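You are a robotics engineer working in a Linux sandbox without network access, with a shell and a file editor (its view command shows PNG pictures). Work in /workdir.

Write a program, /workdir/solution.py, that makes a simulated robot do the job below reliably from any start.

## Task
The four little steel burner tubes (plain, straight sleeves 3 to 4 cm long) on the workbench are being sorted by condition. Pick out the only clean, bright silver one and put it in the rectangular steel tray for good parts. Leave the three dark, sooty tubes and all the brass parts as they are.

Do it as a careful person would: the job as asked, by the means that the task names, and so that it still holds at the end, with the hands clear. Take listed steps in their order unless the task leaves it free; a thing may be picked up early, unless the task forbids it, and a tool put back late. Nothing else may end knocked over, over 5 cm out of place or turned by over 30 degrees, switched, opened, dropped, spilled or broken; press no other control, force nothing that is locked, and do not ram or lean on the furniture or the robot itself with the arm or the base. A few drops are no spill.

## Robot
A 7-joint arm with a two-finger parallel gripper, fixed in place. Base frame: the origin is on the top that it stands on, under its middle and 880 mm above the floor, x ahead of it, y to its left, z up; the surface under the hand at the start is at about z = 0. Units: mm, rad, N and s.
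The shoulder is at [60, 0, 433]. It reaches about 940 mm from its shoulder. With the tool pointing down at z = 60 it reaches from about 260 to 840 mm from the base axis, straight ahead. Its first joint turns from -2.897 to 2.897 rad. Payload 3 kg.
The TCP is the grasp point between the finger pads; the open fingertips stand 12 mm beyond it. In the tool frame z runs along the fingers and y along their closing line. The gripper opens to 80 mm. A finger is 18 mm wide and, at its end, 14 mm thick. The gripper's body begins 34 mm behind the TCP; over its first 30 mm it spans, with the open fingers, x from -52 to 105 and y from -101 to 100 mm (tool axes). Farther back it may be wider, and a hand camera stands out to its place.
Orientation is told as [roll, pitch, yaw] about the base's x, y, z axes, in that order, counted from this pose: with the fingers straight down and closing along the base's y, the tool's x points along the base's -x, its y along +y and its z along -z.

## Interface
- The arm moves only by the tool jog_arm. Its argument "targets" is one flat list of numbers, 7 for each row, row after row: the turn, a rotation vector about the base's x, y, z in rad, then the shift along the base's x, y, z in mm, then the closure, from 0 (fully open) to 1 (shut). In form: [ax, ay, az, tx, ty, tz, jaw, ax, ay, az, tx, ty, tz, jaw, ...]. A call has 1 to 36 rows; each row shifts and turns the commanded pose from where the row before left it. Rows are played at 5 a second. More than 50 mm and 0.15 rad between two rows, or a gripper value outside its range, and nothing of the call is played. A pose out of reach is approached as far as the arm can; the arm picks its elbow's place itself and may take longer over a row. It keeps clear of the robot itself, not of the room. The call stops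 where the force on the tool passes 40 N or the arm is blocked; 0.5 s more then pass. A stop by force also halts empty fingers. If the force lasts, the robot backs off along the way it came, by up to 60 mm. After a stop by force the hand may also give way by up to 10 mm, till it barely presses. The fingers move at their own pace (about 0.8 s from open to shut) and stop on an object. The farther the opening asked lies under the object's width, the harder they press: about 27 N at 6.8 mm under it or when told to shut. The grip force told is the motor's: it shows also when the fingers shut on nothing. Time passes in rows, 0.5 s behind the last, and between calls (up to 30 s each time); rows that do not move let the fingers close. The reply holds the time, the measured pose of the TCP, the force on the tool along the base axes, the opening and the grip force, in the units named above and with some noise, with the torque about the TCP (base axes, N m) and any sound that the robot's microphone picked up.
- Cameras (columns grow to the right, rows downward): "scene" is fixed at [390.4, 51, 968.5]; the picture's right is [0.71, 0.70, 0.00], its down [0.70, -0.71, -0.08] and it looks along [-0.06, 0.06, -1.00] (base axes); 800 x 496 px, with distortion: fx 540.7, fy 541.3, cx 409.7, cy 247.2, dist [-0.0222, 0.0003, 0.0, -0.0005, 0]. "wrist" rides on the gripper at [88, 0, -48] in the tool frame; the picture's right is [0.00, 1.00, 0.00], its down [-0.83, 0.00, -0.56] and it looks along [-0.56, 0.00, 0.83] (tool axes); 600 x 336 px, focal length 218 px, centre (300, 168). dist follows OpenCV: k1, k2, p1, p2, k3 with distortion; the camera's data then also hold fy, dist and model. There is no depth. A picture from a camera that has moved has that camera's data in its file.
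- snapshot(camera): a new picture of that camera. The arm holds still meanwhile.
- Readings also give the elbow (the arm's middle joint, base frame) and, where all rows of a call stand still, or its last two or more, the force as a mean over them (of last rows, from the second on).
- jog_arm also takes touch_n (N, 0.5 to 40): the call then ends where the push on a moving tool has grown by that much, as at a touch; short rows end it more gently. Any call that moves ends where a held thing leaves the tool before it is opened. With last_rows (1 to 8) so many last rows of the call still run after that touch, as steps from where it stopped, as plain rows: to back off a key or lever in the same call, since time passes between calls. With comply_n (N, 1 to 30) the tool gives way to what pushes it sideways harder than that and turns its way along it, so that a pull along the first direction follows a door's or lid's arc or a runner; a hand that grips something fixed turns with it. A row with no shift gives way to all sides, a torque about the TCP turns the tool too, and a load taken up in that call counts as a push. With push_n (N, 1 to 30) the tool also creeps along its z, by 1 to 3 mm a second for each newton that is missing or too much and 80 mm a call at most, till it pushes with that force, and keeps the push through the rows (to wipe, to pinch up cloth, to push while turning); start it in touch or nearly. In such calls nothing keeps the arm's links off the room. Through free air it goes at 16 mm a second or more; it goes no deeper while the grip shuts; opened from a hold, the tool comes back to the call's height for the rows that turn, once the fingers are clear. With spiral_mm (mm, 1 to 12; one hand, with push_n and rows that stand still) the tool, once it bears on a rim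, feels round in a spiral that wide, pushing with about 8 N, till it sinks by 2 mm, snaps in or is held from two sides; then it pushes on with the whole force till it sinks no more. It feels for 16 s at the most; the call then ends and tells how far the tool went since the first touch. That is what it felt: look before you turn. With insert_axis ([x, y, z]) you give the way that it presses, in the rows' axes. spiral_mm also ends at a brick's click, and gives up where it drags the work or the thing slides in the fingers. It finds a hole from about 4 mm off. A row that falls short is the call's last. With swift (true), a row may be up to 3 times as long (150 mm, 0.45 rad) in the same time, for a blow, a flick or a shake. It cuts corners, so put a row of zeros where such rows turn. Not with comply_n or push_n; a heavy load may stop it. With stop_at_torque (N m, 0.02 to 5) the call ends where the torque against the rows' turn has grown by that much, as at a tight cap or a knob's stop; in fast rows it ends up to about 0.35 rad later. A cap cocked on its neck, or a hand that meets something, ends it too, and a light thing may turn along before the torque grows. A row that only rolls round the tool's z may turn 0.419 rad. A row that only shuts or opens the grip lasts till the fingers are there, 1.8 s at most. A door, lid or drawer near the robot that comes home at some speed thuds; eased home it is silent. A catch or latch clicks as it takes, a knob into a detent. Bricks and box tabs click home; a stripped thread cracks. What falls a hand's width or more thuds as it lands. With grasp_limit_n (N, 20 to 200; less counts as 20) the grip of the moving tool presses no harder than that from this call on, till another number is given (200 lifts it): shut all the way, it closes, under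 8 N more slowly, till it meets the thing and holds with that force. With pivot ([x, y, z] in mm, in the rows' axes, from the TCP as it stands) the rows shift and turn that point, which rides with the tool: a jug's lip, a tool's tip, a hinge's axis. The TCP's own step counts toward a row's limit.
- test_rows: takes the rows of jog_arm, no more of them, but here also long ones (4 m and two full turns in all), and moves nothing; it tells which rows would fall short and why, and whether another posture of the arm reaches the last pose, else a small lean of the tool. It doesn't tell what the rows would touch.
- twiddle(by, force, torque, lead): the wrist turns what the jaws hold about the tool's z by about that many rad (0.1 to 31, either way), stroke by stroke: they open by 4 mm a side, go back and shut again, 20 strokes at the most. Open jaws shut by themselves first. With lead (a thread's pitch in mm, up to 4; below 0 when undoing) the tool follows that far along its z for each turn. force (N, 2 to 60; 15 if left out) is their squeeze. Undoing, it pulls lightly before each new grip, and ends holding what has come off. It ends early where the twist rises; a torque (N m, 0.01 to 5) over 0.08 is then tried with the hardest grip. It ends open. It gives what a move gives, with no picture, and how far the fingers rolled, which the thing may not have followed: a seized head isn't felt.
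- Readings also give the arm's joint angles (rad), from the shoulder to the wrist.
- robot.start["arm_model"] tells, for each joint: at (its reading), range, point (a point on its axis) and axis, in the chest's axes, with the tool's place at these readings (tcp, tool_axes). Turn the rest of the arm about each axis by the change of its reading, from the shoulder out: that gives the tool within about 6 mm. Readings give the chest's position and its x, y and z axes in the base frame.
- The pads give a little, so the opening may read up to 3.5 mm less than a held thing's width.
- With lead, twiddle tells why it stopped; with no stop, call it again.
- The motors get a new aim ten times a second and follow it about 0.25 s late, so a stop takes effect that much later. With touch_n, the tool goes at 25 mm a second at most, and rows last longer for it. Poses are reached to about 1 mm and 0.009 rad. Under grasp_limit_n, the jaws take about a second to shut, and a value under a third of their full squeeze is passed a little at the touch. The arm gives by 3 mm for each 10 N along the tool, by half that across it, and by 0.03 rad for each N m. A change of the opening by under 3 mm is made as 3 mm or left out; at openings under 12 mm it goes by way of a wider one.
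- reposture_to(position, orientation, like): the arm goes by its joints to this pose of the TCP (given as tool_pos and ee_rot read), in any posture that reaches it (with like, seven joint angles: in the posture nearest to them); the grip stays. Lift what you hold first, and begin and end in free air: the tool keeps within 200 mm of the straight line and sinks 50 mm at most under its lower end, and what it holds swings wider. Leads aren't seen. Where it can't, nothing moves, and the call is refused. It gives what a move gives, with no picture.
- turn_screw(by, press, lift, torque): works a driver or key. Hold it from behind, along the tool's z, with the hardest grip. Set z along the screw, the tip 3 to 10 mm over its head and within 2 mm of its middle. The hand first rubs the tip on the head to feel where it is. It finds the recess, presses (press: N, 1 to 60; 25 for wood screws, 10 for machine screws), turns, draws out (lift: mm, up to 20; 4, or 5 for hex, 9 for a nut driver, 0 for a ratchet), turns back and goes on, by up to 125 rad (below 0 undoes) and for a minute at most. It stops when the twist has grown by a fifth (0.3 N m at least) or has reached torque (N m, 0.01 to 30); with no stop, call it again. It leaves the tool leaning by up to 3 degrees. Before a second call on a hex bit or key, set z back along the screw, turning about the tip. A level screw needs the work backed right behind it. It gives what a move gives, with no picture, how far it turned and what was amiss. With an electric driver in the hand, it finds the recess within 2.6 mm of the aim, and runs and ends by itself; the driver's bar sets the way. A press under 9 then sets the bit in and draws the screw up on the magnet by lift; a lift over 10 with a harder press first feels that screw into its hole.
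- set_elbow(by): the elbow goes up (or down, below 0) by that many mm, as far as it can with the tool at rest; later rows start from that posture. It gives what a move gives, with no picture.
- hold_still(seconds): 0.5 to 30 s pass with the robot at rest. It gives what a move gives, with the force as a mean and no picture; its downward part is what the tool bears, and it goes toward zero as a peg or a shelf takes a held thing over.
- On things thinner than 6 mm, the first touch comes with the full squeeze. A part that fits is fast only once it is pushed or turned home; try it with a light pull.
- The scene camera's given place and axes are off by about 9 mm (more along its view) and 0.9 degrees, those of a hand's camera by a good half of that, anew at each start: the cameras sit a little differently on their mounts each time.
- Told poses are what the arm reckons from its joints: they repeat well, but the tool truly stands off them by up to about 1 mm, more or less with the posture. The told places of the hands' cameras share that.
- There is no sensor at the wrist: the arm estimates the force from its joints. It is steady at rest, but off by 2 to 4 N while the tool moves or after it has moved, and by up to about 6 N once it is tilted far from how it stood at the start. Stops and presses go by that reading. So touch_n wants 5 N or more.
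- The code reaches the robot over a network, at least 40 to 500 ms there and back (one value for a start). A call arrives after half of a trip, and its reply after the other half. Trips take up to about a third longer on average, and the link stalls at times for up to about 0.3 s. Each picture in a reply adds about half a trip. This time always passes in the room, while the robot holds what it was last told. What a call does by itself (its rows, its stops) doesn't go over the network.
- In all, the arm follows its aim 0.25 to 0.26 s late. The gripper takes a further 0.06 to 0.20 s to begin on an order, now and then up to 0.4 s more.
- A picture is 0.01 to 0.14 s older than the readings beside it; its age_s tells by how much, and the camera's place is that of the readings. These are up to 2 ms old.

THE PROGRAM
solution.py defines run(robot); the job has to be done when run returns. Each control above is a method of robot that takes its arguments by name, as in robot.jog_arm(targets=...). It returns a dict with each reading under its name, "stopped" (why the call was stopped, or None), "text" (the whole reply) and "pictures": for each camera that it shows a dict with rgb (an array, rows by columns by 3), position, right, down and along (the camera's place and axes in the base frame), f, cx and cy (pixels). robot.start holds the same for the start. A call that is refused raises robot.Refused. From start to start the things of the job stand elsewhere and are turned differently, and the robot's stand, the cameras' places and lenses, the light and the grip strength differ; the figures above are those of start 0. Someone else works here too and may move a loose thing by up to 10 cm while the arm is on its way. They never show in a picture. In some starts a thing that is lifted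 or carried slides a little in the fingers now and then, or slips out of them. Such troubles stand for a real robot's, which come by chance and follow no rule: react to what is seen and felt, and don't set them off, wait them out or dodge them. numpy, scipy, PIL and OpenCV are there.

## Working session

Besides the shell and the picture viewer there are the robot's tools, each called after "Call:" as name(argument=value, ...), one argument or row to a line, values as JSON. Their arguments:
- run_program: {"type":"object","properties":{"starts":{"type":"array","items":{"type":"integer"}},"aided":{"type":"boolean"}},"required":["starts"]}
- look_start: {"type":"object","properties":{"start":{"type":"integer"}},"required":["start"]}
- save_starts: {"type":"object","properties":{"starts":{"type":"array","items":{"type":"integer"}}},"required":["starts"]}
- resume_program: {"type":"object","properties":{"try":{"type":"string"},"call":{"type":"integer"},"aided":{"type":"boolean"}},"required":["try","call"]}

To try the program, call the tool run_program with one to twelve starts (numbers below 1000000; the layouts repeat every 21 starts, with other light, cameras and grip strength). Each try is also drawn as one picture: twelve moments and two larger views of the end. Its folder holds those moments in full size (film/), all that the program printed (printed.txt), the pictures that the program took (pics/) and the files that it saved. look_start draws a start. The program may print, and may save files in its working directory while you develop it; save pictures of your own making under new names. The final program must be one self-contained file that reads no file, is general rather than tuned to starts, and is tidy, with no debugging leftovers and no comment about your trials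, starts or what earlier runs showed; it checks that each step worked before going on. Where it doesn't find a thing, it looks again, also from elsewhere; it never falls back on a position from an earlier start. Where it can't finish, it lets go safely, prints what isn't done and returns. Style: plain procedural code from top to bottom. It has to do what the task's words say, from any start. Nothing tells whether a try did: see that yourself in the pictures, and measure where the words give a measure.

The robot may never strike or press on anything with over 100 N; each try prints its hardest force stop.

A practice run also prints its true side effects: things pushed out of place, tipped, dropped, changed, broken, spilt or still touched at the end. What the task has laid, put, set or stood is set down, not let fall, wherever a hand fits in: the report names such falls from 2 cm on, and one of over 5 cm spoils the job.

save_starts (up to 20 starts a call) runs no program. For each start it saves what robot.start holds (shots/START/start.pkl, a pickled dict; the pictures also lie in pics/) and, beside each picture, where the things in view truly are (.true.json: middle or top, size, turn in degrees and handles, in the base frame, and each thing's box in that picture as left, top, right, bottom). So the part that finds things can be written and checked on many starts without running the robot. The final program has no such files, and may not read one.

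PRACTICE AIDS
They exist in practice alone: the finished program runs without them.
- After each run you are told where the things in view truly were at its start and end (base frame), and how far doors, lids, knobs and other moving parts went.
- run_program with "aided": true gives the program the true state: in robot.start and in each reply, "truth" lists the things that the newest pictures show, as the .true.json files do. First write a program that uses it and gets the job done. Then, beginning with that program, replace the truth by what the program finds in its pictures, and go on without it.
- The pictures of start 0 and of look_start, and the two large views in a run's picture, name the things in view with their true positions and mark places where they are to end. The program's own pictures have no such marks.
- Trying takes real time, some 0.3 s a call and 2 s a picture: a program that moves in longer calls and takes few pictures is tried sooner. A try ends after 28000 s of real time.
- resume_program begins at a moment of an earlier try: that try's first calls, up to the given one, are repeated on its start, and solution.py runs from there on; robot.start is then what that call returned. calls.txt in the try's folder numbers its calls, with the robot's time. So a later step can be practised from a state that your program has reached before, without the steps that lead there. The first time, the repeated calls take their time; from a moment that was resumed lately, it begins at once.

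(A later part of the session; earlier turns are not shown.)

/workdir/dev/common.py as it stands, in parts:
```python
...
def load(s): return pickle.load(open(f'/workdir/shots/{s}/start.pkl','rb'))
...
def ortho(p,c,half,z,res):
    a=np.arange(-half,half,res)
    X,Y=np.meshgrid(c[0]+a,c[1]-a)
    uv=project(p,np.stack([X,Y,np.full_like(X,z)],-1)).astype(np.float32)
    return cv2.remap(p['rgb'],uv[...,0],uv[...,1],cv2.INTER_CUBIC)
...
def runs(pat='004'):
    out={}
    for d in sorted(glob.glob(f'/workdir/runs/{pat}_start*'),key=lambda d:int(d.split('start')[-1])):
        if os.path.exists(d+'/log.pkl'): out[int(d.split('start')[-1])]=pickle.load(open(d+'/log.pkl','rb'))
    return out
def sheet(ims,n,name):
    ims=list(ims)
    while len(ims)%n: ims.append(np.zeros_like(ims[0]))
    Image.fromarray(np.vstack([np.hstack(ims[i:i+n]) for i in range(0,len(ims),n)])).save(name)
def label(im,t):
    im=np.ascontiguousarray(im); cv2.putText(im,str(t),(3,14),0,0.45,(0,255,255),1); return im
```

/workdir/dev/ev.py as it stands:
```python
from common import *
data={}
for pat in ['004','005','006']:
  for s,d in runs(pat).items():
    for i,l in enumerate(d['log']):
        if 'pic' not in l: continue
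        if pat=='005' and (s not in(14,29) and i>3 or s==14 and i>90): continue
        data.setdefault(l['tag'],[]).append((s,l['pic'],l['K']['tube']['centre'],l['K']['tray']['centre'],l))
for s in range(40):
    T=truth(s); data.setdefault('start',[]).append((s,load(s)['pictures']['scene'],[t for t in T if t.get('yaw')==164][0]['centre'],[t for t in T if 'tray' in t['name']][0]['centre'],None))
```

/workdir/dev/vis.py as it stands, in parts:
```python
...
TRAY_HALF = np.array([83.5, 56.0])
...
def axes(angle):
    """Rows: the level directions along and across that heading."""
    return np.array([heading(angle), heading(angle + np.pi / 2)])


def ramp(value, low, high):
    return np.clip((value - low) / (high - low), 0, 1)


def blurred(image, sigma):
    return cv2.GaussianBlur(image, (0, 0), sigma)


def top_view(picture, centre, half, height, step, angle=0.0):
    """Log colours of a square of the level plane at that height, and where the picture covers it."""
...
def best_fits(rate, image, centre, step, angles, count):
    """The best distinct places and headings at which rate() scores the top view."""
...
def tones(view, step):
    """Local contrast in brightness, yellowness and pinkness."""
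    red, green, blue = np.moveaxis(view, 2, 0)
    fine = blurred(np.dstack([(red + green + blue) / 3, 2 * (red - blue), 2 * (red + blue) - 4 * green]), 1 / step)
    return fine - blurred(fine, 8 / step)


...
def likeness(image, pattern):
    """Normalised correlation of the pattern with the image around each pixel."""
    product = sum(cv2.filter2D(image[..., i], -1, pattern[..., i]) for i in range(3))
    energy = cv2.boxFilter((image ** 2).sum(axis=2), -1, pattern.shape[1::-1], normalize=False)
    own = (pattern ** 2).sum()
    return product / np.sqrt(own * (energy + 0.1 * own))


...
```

```bash
cd /workdir/dev; cat >> vis.py <<'E'


def strip_mean(image, step, size, offset):
    """For each pixel, the mean over a strip of that size (mm) lying at that offset from it."""
    mean = cv2.blur(image, tuple(2 * int(side / step / 2) + 1 for side in size))
    return cv2.warpAffine(mean, np.float32([[1, 0, -offset[0] / step], [0, 1, -offset[1] / step]]), image.shape[:2])


def rate_tray(image, step):
    grey, seen = blurred(image[..., 0], 0.6), image[..., 1]
    slopes = [abs(np.gradient(grey, axis=1 - axis)) for axis in (0, 1)]
    sides = []
    for axis, (normal, tangent) in enumerate([np.eye(2), np.eye(2)[::-1]]):
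        before, on, after = (strip_mean(grey, step, 8 * tangent, shift * normal) for shift in (-4, 0, 4))
        ridge = ramp(on - np.maximum(before, after), 0, 0.07)
        edge = ramp(slopes[axis] - 3 * slopes[1 - axis], 0.005, 0.04)
        line = sum(cv2.dilate(cue * seen, np.ones((1 + 2 * tangent).astype(int))) for cue in (ridge, edge)) / 2
        sides += [strip_mean(line, step, (2 * TRAY_HALF - 24) * tangent, way * TRAY_HALF * normal) for way in (-1, 1)]
    rough = ramp(abs(grey - blurred(grey, 3 / step)), 0, 0.08) * seen
    return np.mean(sides, axis=0) - strip_mean(rough, step, (120, 65), (0, 0))
E
cat > t.py <<'E'
from ev import *
from vis import *
from multiprocessing import Pool
cv2.setNumThreads(1)
def job(a):
    tag,i=a; s,p,tu,tr,l=data[tag][i]
    far=tag in('start','park','survey','endpark')
    c=np.array([450,50.]) if far else np.array(tr[:2]); half=500 if far else 230
    m=[]
    if tag=='over':
        p=dict(p)
    for z in ([22] if far else [10,16,22,28,34]):
        view,seen=top_view(p,c,half,z,2)
        if 'dist' not in p:
            mk=np.full_like(p['rgb'],200); w=l['width']*1.15+45
            cv2.fillPoly(mk,[np.int32([[300-w,212],[300+w,212],[300+w+70,336],[300-w-70,336]])],(0,0,0))
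            seen=seen*(top_view(dict(p,rgb=mk),c,half,z,2)[0][...,0]>5)
        for f in best_fits(lambda im:rate_tray(im,2),np.dstack([view.mean(2),seen]),c,2,np.radians(np.arange(0,180,3)),8): m.append(dict(f,z=z))
    m.sort(key=lambda x:-x['score'])
    e=lambda x:np.linalg.norm(x['at']-tr[:2]); lim=40 if far else 20
    good=[x for x in m if e(x)<lim]; bad=[x for x in m if e(x)>=lim and (far or e(x)<140)]
    return tag,(round(good[0]['score'],2) if good else -1,round(bad[0]['score'],2) if bad else -1,s,round(e(m[0])),m[0]['z'])
tags=['start','park','survey','over','end150','endpark']
with Pool(2) as P: O=P.map(job,[(t,i) for t in tags for i in range(len(data[t]))])
for t in tags:
    o=sorted(x[1] for x in O if x[0]==t); print(t,'maxbad',max(x[1] for x in o),o if t=='over' else o[:4])
E
time python3 t.py
```

```text
start maxbad 0.37 [(0.32, 0.37, 21, 418, 22), (0.41, 0.26, 13, 9, 22), (0.58, 0.35, 22, 18, 22), (0.6, 0.29, 29, 17, 22)]
park maxbad 0.36 [(0.65, 0.3, 18, 16, 22), (0.73, 0.27, 2, 7, 22), (0.75, 0.29, 10, 5, 22), (0.79, 0.3, 7, 16, 22)]
survey maxbad 0.34 [(-1, 0.22, 11, 369, 22), (-1, 0.22, 12, 246, 22), (-1, 0.23, 0, 388, 22), (-1, 0.23, 4, 350, 22)]
over maxbad 0.38 [(0.25, 0.21, 6, 6, 16), (0.28, 0.2, 14, 4, 10), (0.32, 0.27, 4, 10, 10), (0.32, 0.27, 11, 2, 22), (0.33, 0.28, 5, 2, 16), (0.34, 0.24, 8, 4, 16), (0.34, 0.25, 0, 7, 10), (0.34, 0.25, 3, 7, 10), (0.35, 0.23, 10, 4, 16), (0.37, 0.24, 14, 8, 22), (0.38, 0.3, 7, 0, 16), (0.38, 0.33, 9, 10, 10), (0.4, 0.33, 29, 4, 22), (0.41, 0.27, 29, 2, 22), (0.44, 0.32, 12, 12, 34), (0.45, 0.35, 1, 12, 16), (0.59, 0.38, 29, 4, 22)]
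end150 maxbad 0.54 [(0.73, 0.4, 8, 6, 16), (0.74, 0.3, 1, 6, 28), (0.79, 0.54, 7, 10, 28), (0.8, 0.32, 6, 6, 22)]
endpark maxbad 0.35 [(0.66, 0.29, 10, 5, 22), (0.66, 0.32, 7, 16, 22), (0.7, 0.28, 1, 8, 22), (0.75, 0.35, 8, 17, 22)]
real	1m19.768s
user	2m35.227s
sys	0m1.709s
```

```bash
cd /workdir/dev; python3 - <<'E'
s=open('vis.py').read()
s=s[:s.index('def rate_tray')]+'''def rate_tray(image, step):
    """How well the tray's rim fits: four thin bright lines with steel inside and the green mat outside."""
    grey, pink, seen = np.moveaxis(blurred(image, 0.6), 2, 0)
    slopes = [abs(np.gradient(grey, axis=1 - axis)) for axis in (0, 1)]
    sides = []
    for axis, (normal, tangent) in enumerate([np.eye(2), np.eye(2)[::-1]]):
        before, on, after = (strip_mean(grey, step, 8 * tangent, shift * normal) for shift in (-4, 0, 4))
        ridge = ramp(on - np.maximum(before, after), 0, 0.07)
        edge = ramp(slopes[axis] - 3 * slopes[1 - axis], 0.005, 0.04)
        line = sum(cv2.dilate(cue, np.ones((1 + 2 * tangent).astype(int))) for cue in (ridge, edge))
        before, after = (strip_mean(pink, step, (8, 8), shift * normal) for shift in (-7, 7))
        for way in (-1, 1):
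            rim = seen * (line + ramp(way * (before - after), 0.005, 0.04)) / 3
            sides.append(strip_mean(rim, step, (2 * TRAY_HALF - 24) * tangent, way * TRAY_HALF * normal))
    rough = ramp(abs(grey - blurred(grey, 3 / step)), 0, 0.08) * seen
    return np.mean(np.sqrt(np.maximum(sides, 0)), axis=0) ** 2 * (1 - strip_mean(rough, step, (120, 65), (0, 0)) ** 2)
'''
open('vis.py','w').write(s)
s=open('t.py').read().replace("np.dstack([view.mean(2),seen])","np.dstack([view.mean(2),view@np.float32([.5,-1,.5]),seen])").replace("'survey','over'","'over'")
open('t.py','w').write(s)
E
time python3 t.py
```

```text
start maxbad 0.46 [(0.43, 0.38, 21, 21, 22), (0.51, 0.36, 22, 17, 22), (0.55, 0.42, 29, 17, 22), (0.6, 0.37, 13, 9, 22)]
park maxbad 0.45 [(0.71, 0.41, 18, 14, 22), (0.79, 0.33, 2, 7, 22), (0.79, 0.34, 1, 6, 22), (0.79, 0.41, 29, 14, 22)]
over maxbad 0.4 [(0.38, 0.26, 14, 6, 22), (0.38, 0.36, 14, 6, 22), (0.4, 0.33, 7, 8, 28), (0.42, 0.3, 6, 4, 16), (0.42, 0.36, 10, 4, 22), (0.42, 0.37, 9, 8, 16), (0.42, 0.38, 8, 4, 16), (0.42, 0.4, 5, 4, 16), (0.47, 0.32, 4, 7, 22), (0.5, 0.32, 11, 2, 22), (0.52, 0.36, 29, 6, 22), (0.54, 0.39, 1, 4, 28), (0.55, 0.32, 3, 3, 16), (0.56, 0.31, 0, 7, 10), (0.56, 0.35, 29, 3, 22), (0.58, 0.3, 29, 4, 22), (0.65, 0.38, 12, 13, 34)]
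end150 maxbad 0.5 [(0.82, 0.35, 8, 6, 16), (0.84, 0.38, 6, 6, 22), (0.88, 0.35, 3, 4, 16), (0.88, 0.49, 7, 10, 28)]
endpark maxbad 0.45 [(0.78, 0.34, 1, 6, 22), (0.79, 0.43, 10, 3, 22), (0.79, 0.45, 8, 17, 22), (0.81, 0.31, 5, 3, 22)]
real	1m37.778s
user	3m8.382s
sys	0m1.299s
```

```bash
cd /workdir/dev; python3 -c "
from common import *
print(sorted(set(round(load(s)['chest position'][2]) for s in range(40))))
ims=[]
for s in (0,1,3,6,7,11,12,17,18,28,33,38):
    p=load(s)['pictures']['scene']; im=ortho(p,(150,100),300,100,2.0)
    for x in (150,): cv2.line(im,(int((x+150)/2),0),(int((x+150)/2),40),(0,255,0),1)
    for y in (200,-150): cv2.line(im,(170,int((400-y)/2)),(200,int((400-y)/2)),(0,255,0),1)
    ims.append(label(im,s))
sheet(ims,6,'o.png')
"
```

```text
[433]
```

View /workdir/dev/o.png

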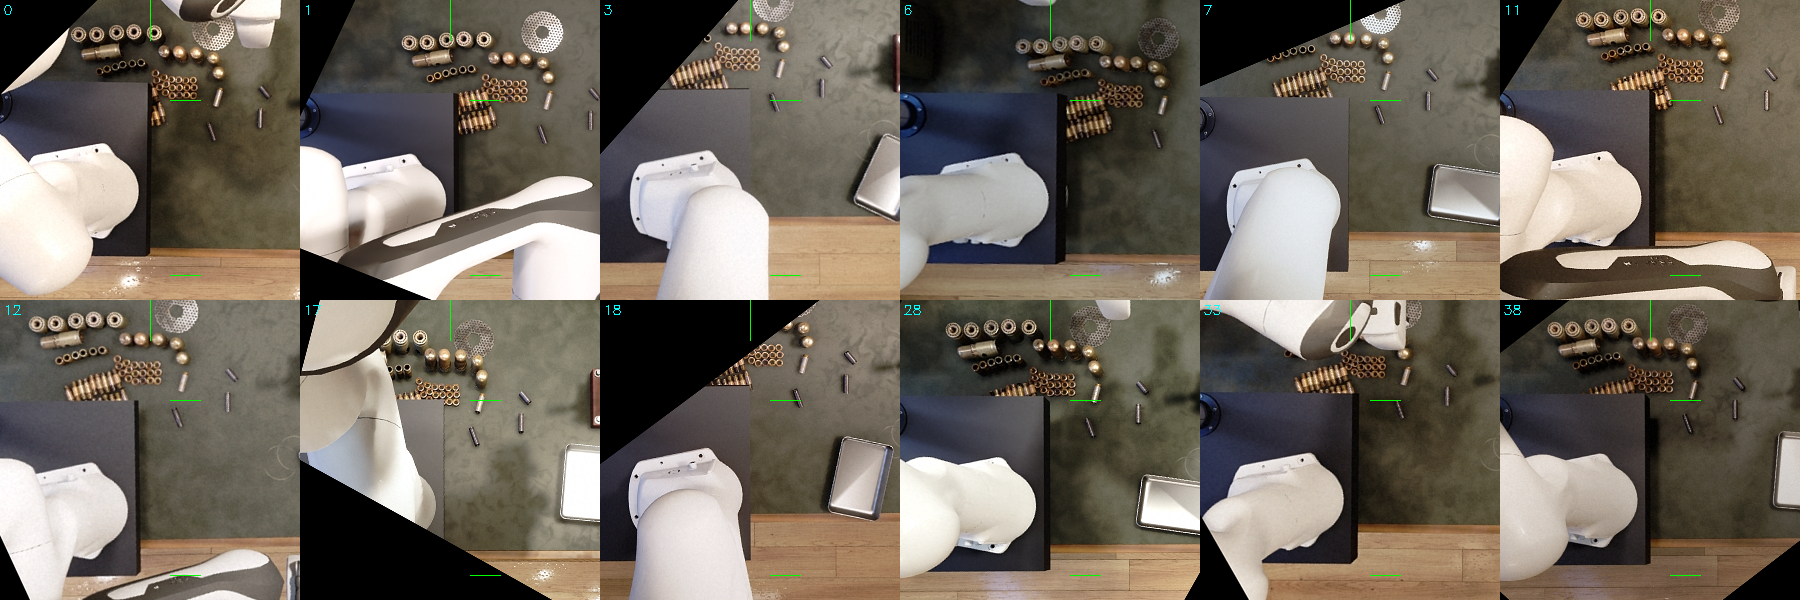

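```bash
cd /workdir/dev; cat > e.py <<'E'
from ev import *
from vis import *
import vis
def pat(step,edge,body,collar):
    middle = int(60 / step); size = 2 * middle + 1
    across, along = (np.indices((4 * size, 4 * size)) - 2 * size + 0.5) * step / 4
    sketch = np.zeros((4 * size, 4 * size, 3), np.float32)
    sketch[(abs(along) < 22) & (abs(across) < 6.5)] = edge
    sketch[(abs(along) < 19) & (abs(across) < 4)] = body
    sketch[(abs(along - 18) < 3) & (abs(across) < 4.5)] = collar
    sketch = blurred(cv2.resize(sketch, (size, size), interpolation=cv2.INTER_AREA), 1 / step)
    length, width = int(28 / step), int(15 / step)
    return tones(sketch, step)[middle - width:middle + width + 1, middle - length:middle + length + 1]
P=[pat(1.5,(-0.6,-0.65,-0.68),(-0.15,-0.18,-0.2),(-0.3,-0.45,-0.75)),pat(1.5,(-0.4,-0.45,-0.48),(0.25,0.22,0.2),(0.1,-0.05,-0.35))]
ims=[]
for tag in ['end150','end220','endpark','park','survey']:
  o=[]
  for s,p,tu,tr,l in data[tag]:
    c=np.array(tr[:2]); a=np.radians(l['K']['tray']['yaw'])
    view,seen=top_view(p,c,130,10,1.5); T=tones(view,1.5)*seen[...,None]
    F=best_fits(lambda im:np.maximum(likeness(im,P[0]),likeness(im,P[1])),T,c,1.5,np.radians(np.arange(0,360,10)),12)
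    F=[f for f in F if (abs(axes(a)@(f['at']-c))<TRAY_HALF-8).all()]
    g=[f['score'] for f in F if np.linalg.norm(f['at']-tu[:2])<30]; b=[f['score'] for f in F if np.linalg.norm(f['at']-tu[:2])>=30]
    o.append(f"{max(g+[0]):.2f}/{max(b+[0]):.2f}")
    if tag in('end150','end220'): ims.append(label(ortho(p,tu,60,10,0.7),s))
  print(tag,*o)
sheet(ims,7,'o.png')
E
python3 e.py
```

```text
end150 0.67/0.49 0.64/0.00 0.58/0.36 0.64/0.44 0.63/0.50 0.64/0.46 0.59/0.57 0.74/0.51 0.69/0.49 0.70/0.52 0.70/0.49 0.60/0.00 0.71/0.48
end220 0.79/0.46
endpark 0.75/0.47 0.78/0.00 0.56/0.38 0.63/0.44 0.62/0.40 0.79/0.67 0.76/0.63 0.73/0.60 0.83/0.62 0.62/0.63 0.81/0.64 0.80/0.39
park 0.00/0.43 0.00/0.00 0.00/0.00 0.00/0.43 0.00/0.00 0.00/0.35 0.00/0.00 0.00/0.39 0.00/0.46 0.00/0.00 0.00/0.00 0.00/0.00 0.00/0.00 0.00/0.33 0.00/0.00 0.00/0.00 0.00/0.37 0.00/0.39 0.00/0.36 0.00/0.35 0.00/0.00 0.00/0.00 0.00/0.00 0.00/0.00 0.00/0.00 0.00/0.00
survey 0.00/0.50 0.00/0.40 0.00/0.00 0.00/0.00 0.00/0.45 0.00/0.45 0.00/0.36 0.00/0.49 0.00/0.00 0.00/0.44 0.00/0.00 0.00/0.00
```

View /workdir/dev/o.png

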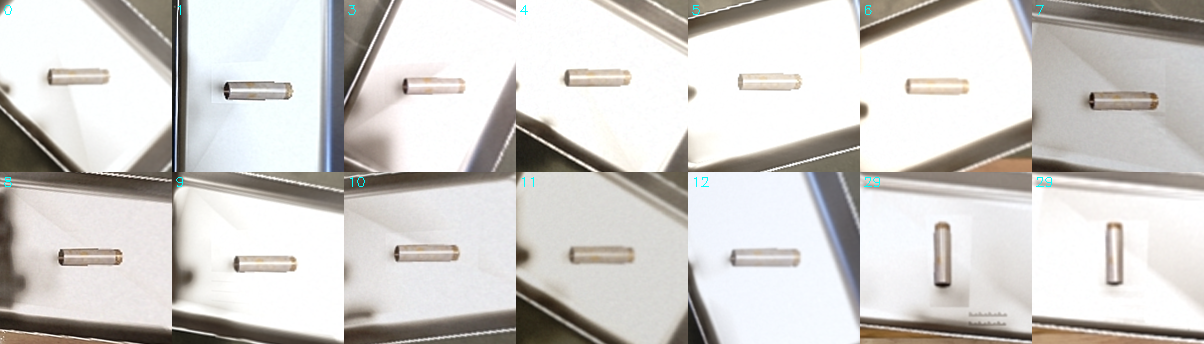

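```bash
cd /workdir; cat > solution.py <<'E'
"""Pick out the clean, bright burner tube and set it down in the steel parts tray.

Lengths are in mm and angles in rad, in the base frame. A thing found in a picture is a dict
with its level place ("at"), the heading of its long side ("angle") and a "score" from 0 to 1.
"""
import itertools

import cv2
import numpy as np
from scipy.spatial.transform import Rotation

TUBE_RADIUS = 6.0
TRAY_HALF = np.array([83.5, 56.0])
TRAY_RIM = 22.0
TRAY_FLOOR = 4.0

SHOULDER = np.array([60.0, 0.0])
MOUNT_PLATE = np.array([[-200.0, -135.0], [145.0, 218.0]])
HAND_CORNERS = [(-105, -22), (-105, 22), (-32, 32), (-25, 101), (25, 101), (52, 0), (25, -101), (-25, -101), (-32, -32)]
HAND_OUTLINE = np.linspace(HAND_CORNERS, np.roll(HAND_CORNERS, 1, axis=0), 8).reshape(-1, 2)
FINGERTIP = 12.0
MIDDLE_OF_REACH = np.array([450.0, 0.0])

TRAVEL_HEIGHT = 330.0
LOOK_HEIGHT = 200.0
APPROACH_HEIGHT = 75.0
CARRY_HEIGHT = 55.0
PLACING_YAW = np.pi / 2  # turns the hand's narrow back to the fixtures behind the tray
ATTEMPTS = 8


# ---------------------------------------------------------------- geometry and pictures

def heading(angle):
    return np.array([np.cos(angle), np.sin(angle)])


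def axes(angle):
    """Rows: the level directions along and across that heading."""
    return np.array([heading(angle), heading(angle + np.pi / 2)])


def distance(first, second):
    return np.linalg.norm(first["at"] - second["at"])


def nearest_half_turn(angle, target):
    return target + (angle - target + np.pi / 2) % np.pi - np.pi / 2


def ramp(value, zero, one):
    return np.clip((value - zero) / (one - zero), 0, 1)


def blurred(image, sigma):
    return cv2.GaussianBlur(image, (0, 0), sigma)


def top_view(picture, centre, half, height, step, angle=0.0):
    """Log colours of a square of the level plane at that height, and where the picture shows it."""
    size = 2 * round(half / step) + 1
    ticks = (np.arange(2 * size) - size + 0.5) * step / 2
    level = centre + np.dstack(np.meshgrid(ticks, ticks)) @ axes(angle)
    rays = np.dstack([level, np.full(level.shape[:2], height)]) - picture["position"]
    depth = np.maximum(rays @ picture["along"], 1.0)
    u = np.clip(rays @ picture["right"] / depth, -1.5, 1.5)
    v = np.clip(rays @ picture["down"] / depth, -1.5, 1.5)
    k1, k2, p1, p2, k3 = picture.get("dist", np.zeros(5))
    rr = u * u + v * v
    gain = np.maximum(1 + rr * (k1 + rr * (k2 + rr * k3)), 0.7)
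    u, v = (u * gain + 2 * p1 * u * v + p2 * (rr + 2 * u * u),
            v * gain + 2 * p2 * u * v + p1 * (rr + 2 * v * v))
    column = np.float32(picture["cx"] + picture["f"] * u)
    row = np.float32(picture["cy"] + picture.get("fy", picture["f"]) * v)
    view = cv2.remap(np.float32(picture["rgb"]), column, row, cv2.INTER_LINEAR, borderMode=cv2.BORDER_REPLICATE)
    seen = cv2.remap(picture["clear"], column, row, cv2.INTER_NEAREST)
    return np.log(cv2.resize(view, (size, size), interpolation=cv2.INTER_AREA) + 8), seen[::2, ::2]


def best_fits(rate, image, centre, step, angles, count):
    """The best distinct places and headings in a top view; rate() scores things that head right."""
    middle = len(image) // 2
    outside = np.hypot(*(np.indices(image.shape[:2]) - middle)) > middle
    fits = []
    for angle in angles:
        turn = cv2.getRotationMatrix2D((middle, middle), np.degrees(angle), 1)
        scores = rate(cv2.warpAffine(image, turn, image.shape[:2]))
        scores[outside] = -1
        for _ in range(count):
            _, score, _, pixel = cv2.minMaxLoc(scores)
            at = centre + step * (np.array(pixel) - middle) @ axes(angle)
            fits.append({"at": at, "angle": angle, "score": score})
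            cv2.circle(scores, pixel, int(20 / step), -1, -1)
    kept = []
    for fit in sorted(fits, key=lambda fit: -fit["score"]):
        if len(kept) < count and all(distance(fit, other) > 20 for other in kept):
            kept.append(fit)
    return kept


def best_of(fits, least_score):
    return max((fit for fit in fits if fit["score"] >= least_score), key=lambda fit: fit["score"], default=None)


# ---------------------------------------------------------------- finding the tray

def strip_mean(image, step, size, offset):
    """For each pixel, the mean over a strip of that size which lies at that offset from it."""
    mean = cv2.blur(image, tuple(2 * int(side / step / 2) + 1 for side in size))
    shift = np.float32([[1, 0, -offset[0] / step], [0, 1, -offset[1] / step]])
    return cv2.warpAffine(mean, shift, image.shape[:2])


def rate_tray(image, step):
    """How well the rim fits: four thin bright lines, with even steel inside and green mat outside."""
    grey, pink, seen = np.moveaxis(blurred(image, 0.6), 2, 0)
    slopes = [abs(np.gradient(grey, axis=1 - axis)) for axis in (0, 1)]
    sides = []
    for axis, (normal, tangent) in enumerate([np.eye(2), np.eye(2)[::-1]]):
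        before, on, after = (strip_mean(grey, step, 8 * tangent, shift * normal) for shift in (-4, 0, 4))
        ridge = ramp(on - np.maximum(before, after), 0, 0.07)
        edge = ramp(slopes[axis] - 3 * slopes[1 - axis], 0.005, 0.04)
        line = sum(cv2.dilate(cue, np.ones((1 + 2 * tangent).astype(int))) for cue in (ridge, edge))
        before, after = (strip_mean(pink, step, (8, 8), shift * normal) for shift in (-7, 7))
        for way in (-1, 1):
            rim = seen * (line + ramp(way * (before - after), 0.005, 0.04)) / 3
            sides.append(strip_mean(rim, step, (2 * TRAY_HALF - 24) * tangent, way * TRAY_HALF * normal))
    rough = ramp(abs(grey - blurred(grey, 3 / step)), 0, 0.08) * seen
    return np.mean(np.sqrt(np.maximum(sides, 0)), axis=0) ** 2 * (1 - strip_mean(rough, step, (120, 65), (0, 0)) ** 2)


def find_tray(picture, centre, half, least_score, height_errors=(0,)):
    step = 2
    fits = []
    for error in height_errors:
        view, seen = top_view(picture, centre, half, TRAY_RIM + error, step)
        image = np.dstack([view.mean(axis=2), view @ np.float32([0.5, -1, 0.5]), seen])
        fits += best_fits(lambda turned: rate_tray(turned, step), image, centre, step, np.radians(range(0, 180, 3)), 1)
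    return best_of(fits, least_score)


def lies_in(thing, tray):
    return (abs(axes(tray["angle"]) @ (thing["at"] - tray["at"])) < TRAY_HALF - TUBE_RADIUS).all()


# ---------------------------------------------------------------- finding the tube

ON_MAT = ((-0.2, -0.24, -0.24), (0.5, 0.47, 0.55), (0.4, 0.25, -0.1))
ON_STEEL = ((-0.5, -0.57, -0.62), (-0.2, -0.25, -0.29), (-0.3, -0.45, -0.7))


def tones(view, step):
    """Local contrast in brightness, yellowness and pinkness."""
    red, green, blue = np.moveaxis(view, 2, 0)
    fine = blurred(np.dstack([(red + green + blue) / 3, 2 * (red - blue), 2 * (red + blue) - 4 * green]), 1 / step)
    return fine - blurred(fine, 8 / step)


def tube_pattern(colours, step, length, width):
    """Tones of a clean tube, from the log colours of its edge, sleeve and collar against the ground."""
    middle = int(60 / step)
    size = 2 * middle + 1
    across, along = (np.indices((4 * size, 4 * size)) - 2 * size + 0.5) * step / 4
    sketch = np.zeros((4 * size, 4 * size, 3), np.float32)
    sketch[(abs(along) < 22) & (abs(across) < 7)] = colours[0]
    sketch[(abs(along) < 20) & (abs(across) < 4.5)] = colours[1]
    sketch[(abs(along - 18) < 3) & (abs(across) < 4.5)] = colours[2]
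    sketch = blurred(cv2.resize(sketch, (size, size), interpolation=cv2.INTER_AREA), 1 / step)
    columns, rows = int(length / 2 / step), int(width / 2 / step)
    return tones(sketch, step)[middle - rows:middle + rows + 1, middle - columns:middle + columns + 1]


def likeness(image, pattern):
    """Normalised correlation of the pattern with the image around each pixel."""
    product = sum(cv2.filter2D(image[..., tone], -1, pattern[..., tone]) for tone in range(3))
    energy = cv2.boxFilter((image ** 2).sum(axis=2), -1, pattern.shape[1::-1], normalize=False)
    own = (pattern ** 2).sum()
    return product / np.sqrt(own * (energy + 0.1 * own))


def pattern_fits(picture, pattern, centre, half, step, angles, count):
    view, seen = top_view(picture, centre, half, TUBE_RADIUS, step)
    image = tones(view, step) * seen[..., None]
    return best_fits(lambda turned: likeness(turned, pattern), image, centre, step, angles, count)


def refit_tube(picture, tube):
    angles = tube["angle"] + np.radians(range(-9, 10, 3))
    return pattern_fits(picture, tube_pattern(ON_MAT, 1, 56, 38), tube["at"], 40, 1, angles, 1)[0]


def cleanness(picture, tube):
    """Near 1 for a tube that is bright over its whole width; low for a glint on soot, and for brass."""
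    view, seen = top_view(picture, tube["at"], 24, TUBE_RADIUS, 1, tube["angle"])
    ticks = np.arange(-24, 25)
    flanks = abs(ticks) >= 12
    sleeve = np.ix_(abs(ticks) <= 3, abs(ticks + 2) <= 13)
    collar = np.ix_(abs(ticks) <= 3, ticks >= 14)
    view = view - np.median(view[flanks], axis=0)
    grey, yellow = view.mean(axis=2), view[..., 0] - view[..., 2]
    shaped = ramp(tube["score"], 0.25, 0.75)
    bright = ramp(np.percentile(grey[sleeve], 30), 0.05, 0.3)
    silver = ramp(np.median(yellow[sleeve]), 0.2, 0.05)
    bare_collar = ramp(yellow[collar].mean(axis=0).max(), -0.05, 0.2)
    on_even_ground = ramp(abs(grey[flanks]).mean(), 0.5, 0.05)
    return shaped * bright * silver * bare_collar * on_even_ground * seen[sleeve].min()


def find_clean_tube(picture, centre, half, tray):
    """The cleanest tube outside the tray, or None."""
    rough = pattern_fits(picture, tube_pattern(ON_MAT, 2, 56, 38), centre, half, 2, np.radians(range(0, 360, 12)), 12)
    tubes = [refit_tube(picture, tube) for tube in rough if not (tray and lies_in(tube, tray))]
    return best_of([dict(tube, score=cleanness(picture, tube)) for tube in tubes], 0.36)


def find_tube_in_tray(picture, tray):
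    pattern = tube_pattern(ON_STEEL, 1.5, 72, 26)
    pattern -= pattern.mean(axis=1, keepdims=True)  # blind to the long lines of the tray's walls
    fits = pattern_fits(picture, pattern, tray["at"], 130, 1.5, np.radians(range(0, 360, 10)), 12)
    return best_of([fit for fit in fits if lies_in(fit, tray)], 0.4)


def clutter_around(picture, tube):
    """Level points near the tube, 2 mm apart, where something other than the bare mat is seen."""
    view, seen = top_view(picture, tube["at"], 170, TUBE_RADIUS, 2)
    grey = view.mean(axis=2)
    busy = (blurred((blurred(grey, 0.6) - blurred(grey, 1.5)) ** 2, 1) > 0.05 ** 2) & (seen > 0)
    offsets = 2.0 * (np.argwhere(busy)[:, ::-1] - len(grey) // 2)
    return tube["at"] + offsets[(abs(offsets @ axes(tube["angle"]).T) > (27, 12)).any(axis=1)]


def covered(clutter, at, angle, half):
    """The share of that rectangle which holds clutter."""
    return (abs((clutter - at) @ axes(angle).T) < half).all(axis=1).sum() / np.prod(half)


# ---------------------------------------------------------------- moving and looking

def pose(arm):
    """The tool's level place, height and yaw."""
    x, y, z = arm["reading"]["tool_pos"]
    return np.array([x, y]), z, (arm["reading"]["ee_rot"][2] + 2) % (2 * np.pi) - 2


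def within_reach(at, height):
    """That place, or the nearest one far enough from the shoulder for the elbow to fold to it."""
    least = 88 + np.sqrt(max(230 ** 2 - (height - 226) ** 2, 0))
    return SHOULDER + (at - SHOULDER) * max(1, least / np.linalg.norm(at - SHOULDER))


def mount_gap(at, yaw):
    """The level gap between the hand and the plate that the robot is mounted on."""
    outline = at + HAND_OUTLINE @ axes(yaw)
    return np.maximum(MOUNT_PLATE[0] - outline, outline - MOUNT_PLATE[1]).max(axis=1).min()


def move(arm, at, height, yaw, pitch=0.0, step=40.0, **guard):
    """Go to a pose in rows of that length, keeping round the robot's base. True if it got there."""
    start_at, start_height, start_yaw = pose(arm)
    start = np.array([*start_at, start_height, *arm["reading"]["ee_rot"][:2], start_yaw])
    goal = np.array([*within_reach(at, height), height, 0.0, pitch, yaw])
    for count in range(1, 200):
        path = np.linspace(start, goal, count + 1)
        path[1:, :2] = [within_reach(point[:2], point[2]) for point in path[1:]]
        turns = Rotation.from_euler("xyz", path[:, 3:])
        rows = np.hstack([(turns[1:] * turns[:-1].inv()).as_rotvec(), np.diff(path[:, :3], axis=0)])
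        if np.linalg.norm(rows[:, :3], axis=1).max() <= 0.14 and np.linalg.norm(rows[:, 3:], axis=1).max() <= step:
            break
    rows = np.column_stack([rows, np.full(count, arm["closure"])])
    for first in range(0, count, 36):
        arm["reading"] = arm["robot"].jog_arm(targets=rows[first:first + 36].ravel().tolist(), **guard)
        if arm["reading"]["stopped"]:
            return False
        if np.linalg.norm(arm["reading"]["tool_pos"] - path[min(first + 36, count), :3]) > 5:
            return False
    return abs(pose(arm)[2] - yaw) < 0.05


def rise(arm, height):
    at, now, yaw = pose(arm)
    return now > height - 5 or move(arm, at, height, yaw)


def travel(arm, at, height, yaw, pitch=0.0):
    """Go up, across and down again, over everything that stands on the bench."""
    return (rise(arm, TRAVEL_HEIGHT) and move(arm, at, TRAVEL_HEIGHT, yaw, pitch)
            and (height == TRAVEL_HEIGHT or move(arm, at, height, yaw, pitch)))


def feel_down(arm, at, yaw, expected):
    """Lower the tool till it touches, slowly near the expected height. Gives the height reached."""
    if move(arm, at, expected + 4, yaw, step=4, touch_n=7):
        move(arm, at, expected - 3, yaw, step=1, touch_n=5)
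    return pose(arm)[1]


def set_jaws(arm, opening):
    closures = np.linspace(1 - arm["reading"]["gripper_width"] / 80, 1 - opening / 80, 4)[1:].clip(0, 1)
    arm["closure"] = closures[-1]
    arm["reading"] = arm["robot"].jog_arm(targets=np.column_stack([np.zeros((3, 6)), closures]).ravel().tolist())


def holds_tube(arm):
    return arm["closure"] == 1 and 6 < arm["reading"]["gripper_width"] < 16


def look(arm, camera):
    """A new picture with a mask of its clear part; the wrist camera's is set right for its mount."""
    picture = dict(arm["robot"].snapshot(camera=camera)["pictures"][camera])
    picture["clear"] = np.ones(picture["rgb"].shape[:2], np.float32)
    if camera == "wrist":
        picture["position"] = picture["position"] - np.append(arm["camera_error"] @ axes(pose(arm)[2]), 0)
        span = 0.2 + arm["reading"]["gripper_width"] / 190
        fingers = picture["f"] * np.array([(-span, 0.2), (span, 0.2), (span + 0.35, 0.8), (-span - 0.35, 0.8)])
        cv2.fillPoly(picture["clear"], [np.int32(fingers + (picture["cx"], picture["cy"]))], 0)
    return picture


def look_down_at(arm, at, yaw):
    """A wrist picture from above that place, leaning back where the arm can't get right over it."""
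    beyond = (within_reach(at, LOOK_HEIGHT) - at) @ heading(yaw)
    require(move(arm, at, LOOK_HEIGHT, yaw, 0.5 * ramp(beyond, 30, 160)), "the arm did not get to its viewpoint")
    return look(arm, "wrist")


def require(condition, trouble):
    if not condition:
        raise RuntimeError(trouble)


# ---------------------------------------------------------------- the steps of the job

def overviews(arm, attempt):
    """Pictures of the bench: from the fixed camera with the arm swung aside, and from the wrist."""
    views = [("scene", -0.85, 450), ("wrist", 0.5, 430), ("wrist", 0.0, 460), ("wrist", 0.0, 640), ("wrist", 0.35, 580)]
    first = max(attempt - 2, 0) % len(views)
    for camera, bearing, radius in views[first:] + views[:first]:
        if travel(arm, radius * heading(bearing), TRAVEL_HEIGHT, 0.0, 0.45 if camera == "wrist" else 0.0):
            yield look(arm, camera)


def tube_is_in_tray(arm, tray):
    """Look into the tray from above, from a second side if need be."""
    for yaw in (PLACING_YAW, PLACING_YAW - np.pi / 2):
        picture = look_down_at(arm, tray["at"], yaw)
        rim = find_tray(picture, tray["at"], 240, 0.55, (-6, 0, 6))
        if rim and find_tube_in_tray(picture, rim):
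            return True
        tray = rim or tray
    return False


def survey(arm, attempt):
    """The tray and the clean tube; the tube is None if it already lies in the tray."""
    tray = tube = None
    may_be_in_tray = attempt > 0
    for picture in overviews(arm, attempt):
        tray = tray or find_tray(picture, MIDDLE_OF_REACH, 500, 0.56)
        tube = tube or find_clean_tube(picture, MIDDLE_OF_REACH, 500, tray)
        if tray and tube and not lies_in(tube, tray):
            return tray, tube
        if tray and may_be_in_tray:
            may_be_in_tray = False
            if travel(arm, tray["at"], TRAVEL_HEIGHT, PLACING_YAW) and tube_is_in_tray(arm, tray):
                return tray, None
    raise RuntimeError("the clean tube was not found" if tray else "the tray was not found")


def inspect_tube(arm, tube, tray):
    """Confirm the tube from close by. Views a quarter turn apart cancel the camera's mounting error."""
    yaw = nearest_half_turn(tube["angle"], 1.2)
    side = yaw - np.copysign(np.pi / 2, yaw - np.pi / 4)
    require(travel(arm, tube["at"], TRAVEL_HEIGHT, yaw), "the arm did not get above the tube")
    sightings = []
    for view_yaw in (yaw, side, yaw):
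        picture = look_down_at(arm, tube["at"], view_yaw)
        tube = find_clean_tube(picture, tube["at"], 170, tray)
        require(tube, "no clean tube was seen from close by")
        sightings.append(tube)
    require(distance(sightings[0], tube) < 5, "the tube moved while it was being measured")
    error = np.linalg.solve((axes(yaw) - axes(side)).T, tube["at"] - sightings[1]["at"])
    require(np.linalg.norm(error) < 30, "the views of the tube disagree")
    arm["camera_error"] = arm["camera_error"] + error
    shift = error @ axes(yaw)
    return dict(tube, at=tube["at"] - shift), clutter_around(picture, tube) - shift


def choose_grasp(tube, clutter, blocked):
    """The place, yaw and opening that leave most room round the fingers and were not blocked before."""
    yaw = nearest_half_turn(tube["angle"], 1.2)
    options = []
    for flip, skew, slide, opening in itertools.product((0, -1, 1), (0, -0.3, 0.3, -0.6, 0.6), (0, -9, 9), (32, 22)):
        at, angle = tube["at"] + slide * heading(yaw), yaw + flip * np.pi + skew
        if -1.2 < angle < 3.5:
            cost = 0.1 * abs(flip) + 0.15 * abs(skew) + 0.004 * abs(slide) - 0.003 * opening
            cost += 2 * covered(clutter, at, angle, (12, opening / 2 + 15)) + ramp(mount_gap(at, angle), 15, 0)
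            cost += sum(np.linalg.norm(at - place) < 20 and abs(angle - turn) < 0.2 for place, turn in blocked)
            options.append((cost, at, angle, opening))
    return min(options, key=lambda option: option[0])[1:]


def pick_up(arm, tube, clutter, blocked):
    at, yaw, opening = choose_grasp(tube, clutter, blocked)
    require(move(arm, at, 2 * APPROACH_HEIGHT, yaw) and move(arm, at, APPROACH_HEIGHT, yaw), "the tube is out of reach")
    picture = look(arm, "wrist")
    picture["clear"][:] = 1  # the tube shows between the open fingers
    again = refit_tube(picture, tube)
    require(again["score"] > 0.25 and distance(again, tube) < 15, "the tube is no longer where it was")
    set_jaws(arm, opening)
    height = feel_down(arm, at, yaw, FINGERTIP)
    if height > FINGERTIP + 3.5:
        blocked.append((at, yaw))
        raise RuntimeError("the hand met something before the fingers were round the tube")
    move(arm, at, height + 0.6, yaw)
    set_jaws(arm, 0)
    require(holds_tube(arm), "the fingers did not close on the tube")
    move(arm, at, CARRY_HEIGHT, yaw, step=15)
    require(holds_tube(arm), "the tube slipped out as it was lifted")


def choose_way_out(at, yaw, clutter, tray):
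    """A pose part of the way to the tray, reached over bare mat and clear of the robot's mount."""
    towards = tray["at"] - at
    length = min(120, np.linalg.norm(towards) / 2)
    options = []
    for veer, twist in itertools.product(np.linspace(-0.6, 0.6, 13), (0, -0.6, 0.6, -1.2)):
        bearing = np.arctan2(towards[1], towards[0]) + veer
        via = np.array([*(at + length * heading(bearing)), yaw + twist])
        way = np.vstack([np.linspace([*at, yaw], via, 8)[1:], np.linspace(via, [*tray["at"], PLACING_YAW], 8)])
        cost = 0.02 * abs(veer) + 0.005 * abs(twist) + (not -1.2 < via[2] < 3.5)
        cost += sum(covered(clutter, (at + via[:2]) / 2, bearing, (length / 2 + 1, lane)) for lane in (30, 50))
        cost += 2 * ramp(min(mount_gap(point[:2], point[2]) for point in way), 25, -25)
        options.append((cost, via[:2], via[2]))
    return min(options, key=lambda option: option[0])[1:]


def carry(arm, at, yaw, **guard):
    arrived = move(arm, at, CARRY_HEIGHT, yaw, step=20, **guard)
    require(holds_tube(arm), "the tube slipped out on the way")
    require(arrived, "the arm was stopped while carrying the tube")


def carry_over_tray(arm, tray):
    """Follow the tray until a close look shows it under the hand. Gives the tray, or None."""
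    guard = {}
    for stand_back in (15, 25, 5, 30, 15):
        carry(arm, tray["at"] - stand_back * heading(PLACING_YAW), PLACING_YAW, **guard)
        guard = {"touch_n": 12}
        rim = find_tray(look(arm, "wrist"), tray["at"], 240, 0.33, (-12, -6, 0, 6, 12))
        if rim and distance(rim, tray) < 12:
            return rim
        if rim and distance(rim, tray) < 150:
            tray = rim
    return None


def set_down(arm, floor):
    """Lower the held tube till it rests, let go of it and lift the hand off."""
    at, _, yaw = pose(arm)
    for _ in range(2):
        height = feel_down(arm, at, yaw, floor + FINGERTIP + 1)
        if height < floor + FINGERTIP + 10:
            break
    set_jaws(arm, 26)
    rise(arm, APPROACH_HEIGHT)


def let_go(arm):
    """Free the hand without dropping anything, and open it clear of the bench."""
    if pose(arm)[1] < FINGERTIP + 6 and arm["closure"] == 1:
        set_jaws(arm, min(max(arm["reading"]["gripper_width"] + 8, 22), 80))
    elif holds_tube(arm):
        set_down(arm, 0.0)
    rise(arm, APPROACH_HEIGHT)
    rise(arm, LOOK_HEIGHT)
    set_jaws(arm, 80)


def do_job(arm, attempt, blocked):
    tray, tube = survey(arm, attempt)
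    if tube is None:
        return
    tube, clutter = inspect_tube(arm, tube, tray)
    pick_up(arm, tube, clutter, blocked)
    at, _, yaw = pose(arm)
    via = choose_way_out(at, yaw, clutter, tray)
    carry(arm, *via)
    tray = carry_over_tray(arm, tray)
    if tray is None:
        carry(arm, *via)
        carry(arm, at, yaw)
        raise RuntimeError("the tray is no longer where it was")
    carry(arm, tray["at"] + 6 * heading(PLACING_YAW), PLACING_YAW, touch_n=12)
    set_down(arm, TRAY_FLOOR)
    set_jaws(arm, 80)
    require(tube_is_in_tray(arm, tray), "the tube was not seen in the tray")


def run(robot):
    arm = {"robot": robot, "reading": robot.start, "closure": 0.0, "camera_error": np.zeros(2)}
    blocked = []
    for attempt in range(ATTEMPTS):
        try:
            do_job(arm, attempt, blocked)
            print("Done: the clean tube lies in the tray.")
            return
        except (RuntimeError, robot.Refused) as trouble:
            print(f"Attempt {attempt + 1}: {trouble}.")
            let_go(arm)
    print("Not done: the clean tube was not seen to lie in the tray.")
E
cd dev; cat > e.py <<'E'
from ev import *
import sys; sys.path.insert(0,'..')
import solution as S
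S.best_of=lambda fits,l: max(fits,key=lambda f:f['score'],default={'score':0})
for tag in ['end150','end220','endpark','park','survey']:
  o=[]
  for s,p,tu,tr,l in data[tag]:
    p['clear']=np.ones(p['rgb'].shape[:2],np.float32)
    tray=S.find_tray(p,np.array(tr[:2]),150,0)
    o.append(f"{S.find_tube_in_tray(p,tray)['score']:.2f}")
  print(tag,*o)
E
python3 e.py
cat > mkdev.py <<'E'
"""Builds solution.py = clean.py + logging (+ optional test hooks)."""
import sys
s=open('/workdir/dev/clean.py').read()
s+='''

# ---- dev logging
import pickle as _pk
_LOG=[]
def _wrap(name):
    f=globals()[name]
    def g(*a,**k):
        r=f(*a,**k)
        if name=='best_of': _LOG.append(dict(tag='best',least=a[1],fits=sorted(a[0],key=lambda x:-x['score'])[:3]))
        elif name=='look': _LOG.append(dict(tag='look',cam=a[1],p=dict(r,clear=np.uint8(r['clear'])),tool=a[0]['reading']['tool_pos'],err=a[0]['camera_error']))
        elif name in('move','set_jaws'): _LOG.append(dict(tag=name,args=a[1:],ok=r,r={x:y for x,y in a[0]['reading'].items() if x not in('pictures','truth')}))
        elif name=='refit_tube':
            if a[0]['position'][2]<140: _LOG.append(dict(tag='refit',r=r,was=a[1]))
        else: _LOG.append(dict(tag=name,r=r))
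        return r
    globals()[name]=g
for _n in ['best_of','look','move','set_jaws','refit_tube','inspect_tube','choose_grasp','choose_way_out','feel_down','carry_over_tray','survey']: _wrap(_n)
_run=run
def _before(robot): pass
def run(robot):
    try: _before(robot); _run(robot)
    finally: _pk.dump(_LOG,open('log.pkl','wb'))
'''
for f in sys.argv[1:]: s+=open(f).read()
open('/workdir/solution.py','w').write(s)
E
cp ../solution.py clean.py; python3 mkdev.py
cat > rep.py <<'E'
from common import *
import sys
np.set_printoptions(precision=1,suppress=True)
for s,L in runs(sys.argv[1]).items():
    if len(sys.argv)>2 and str(s) not in sys.argv[2:]: continue
    o=[]
    for l in L:
        t=l['tag']
        if t=='best':
            f=l['fits']; nm={0.36:'tube',0.4:'in'}.get(l['least'],'tray')
            o.append(f"{nm}"+'/'.join(f"{x['score']:.2f}" for x in f[:1 if nm=='tray' else 2])+(f"@{f[0]['at'].round().astype(int)}" if f and nm=='tray' else ''))
        elif t=='refit': o.append(f"refit{l['r']['score']:.2f}d{np.linalg.norm(l['r']['at']-l['was']['at']):.0f}")
        elif t=='choose_grasp': o.append(f"GRASP{l['r'][0]} {np.degrees(l['r'][1]):.0f} o{l['r'][2]}")
        elif t=='choose_way_out': o.append(f"via{l['r'][0].round().astype(int)} {np.degrees(l['r'][1]):.0f}")
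        elif t=='feel_down': o.append(f"z{l['r']}")
        elif t=='move' and not l['ok'] and 'changed by as much' not in (l['r']['stopped'] or ''): o.append(f"!MOVE{l['r']['tool_pos']} w{l['r']['gripper_width']} {l['r']['text'].splitlines()[-1][:90]}")
    print(s,*o,'|',open(glob.glob(f'/workdir/runs/{sys.argv[1]}_start{s}/printed.txt')[0]).read().replace('\n',' ')[:400])
E
```

```text
end150 0.51 0.42 0.42 0.47 0.48 0.48 0.54 0.52 0.49 0.50 0.52 0.40 0.52
end220 0.59
endpark 0.61 0.60 0.54 0.50 0.49 0.69 0.59 0.60 0.68 0.56 0.67 0.67
park 0.40 0.38 0.28 0.00 0.00 0.40 0.00 0.00 0.44 0.36 0.00 0.41 0.00 0.00 0.38 0.37 0.38 0.39 0.36 0.00 0.00 0.00 0.00 0.00 0.00 0.00
survey 0.36 0.32 0.32 0.00 0.00 0.47 0.39 0.46 0.40 0.34 0.00 0.30
```

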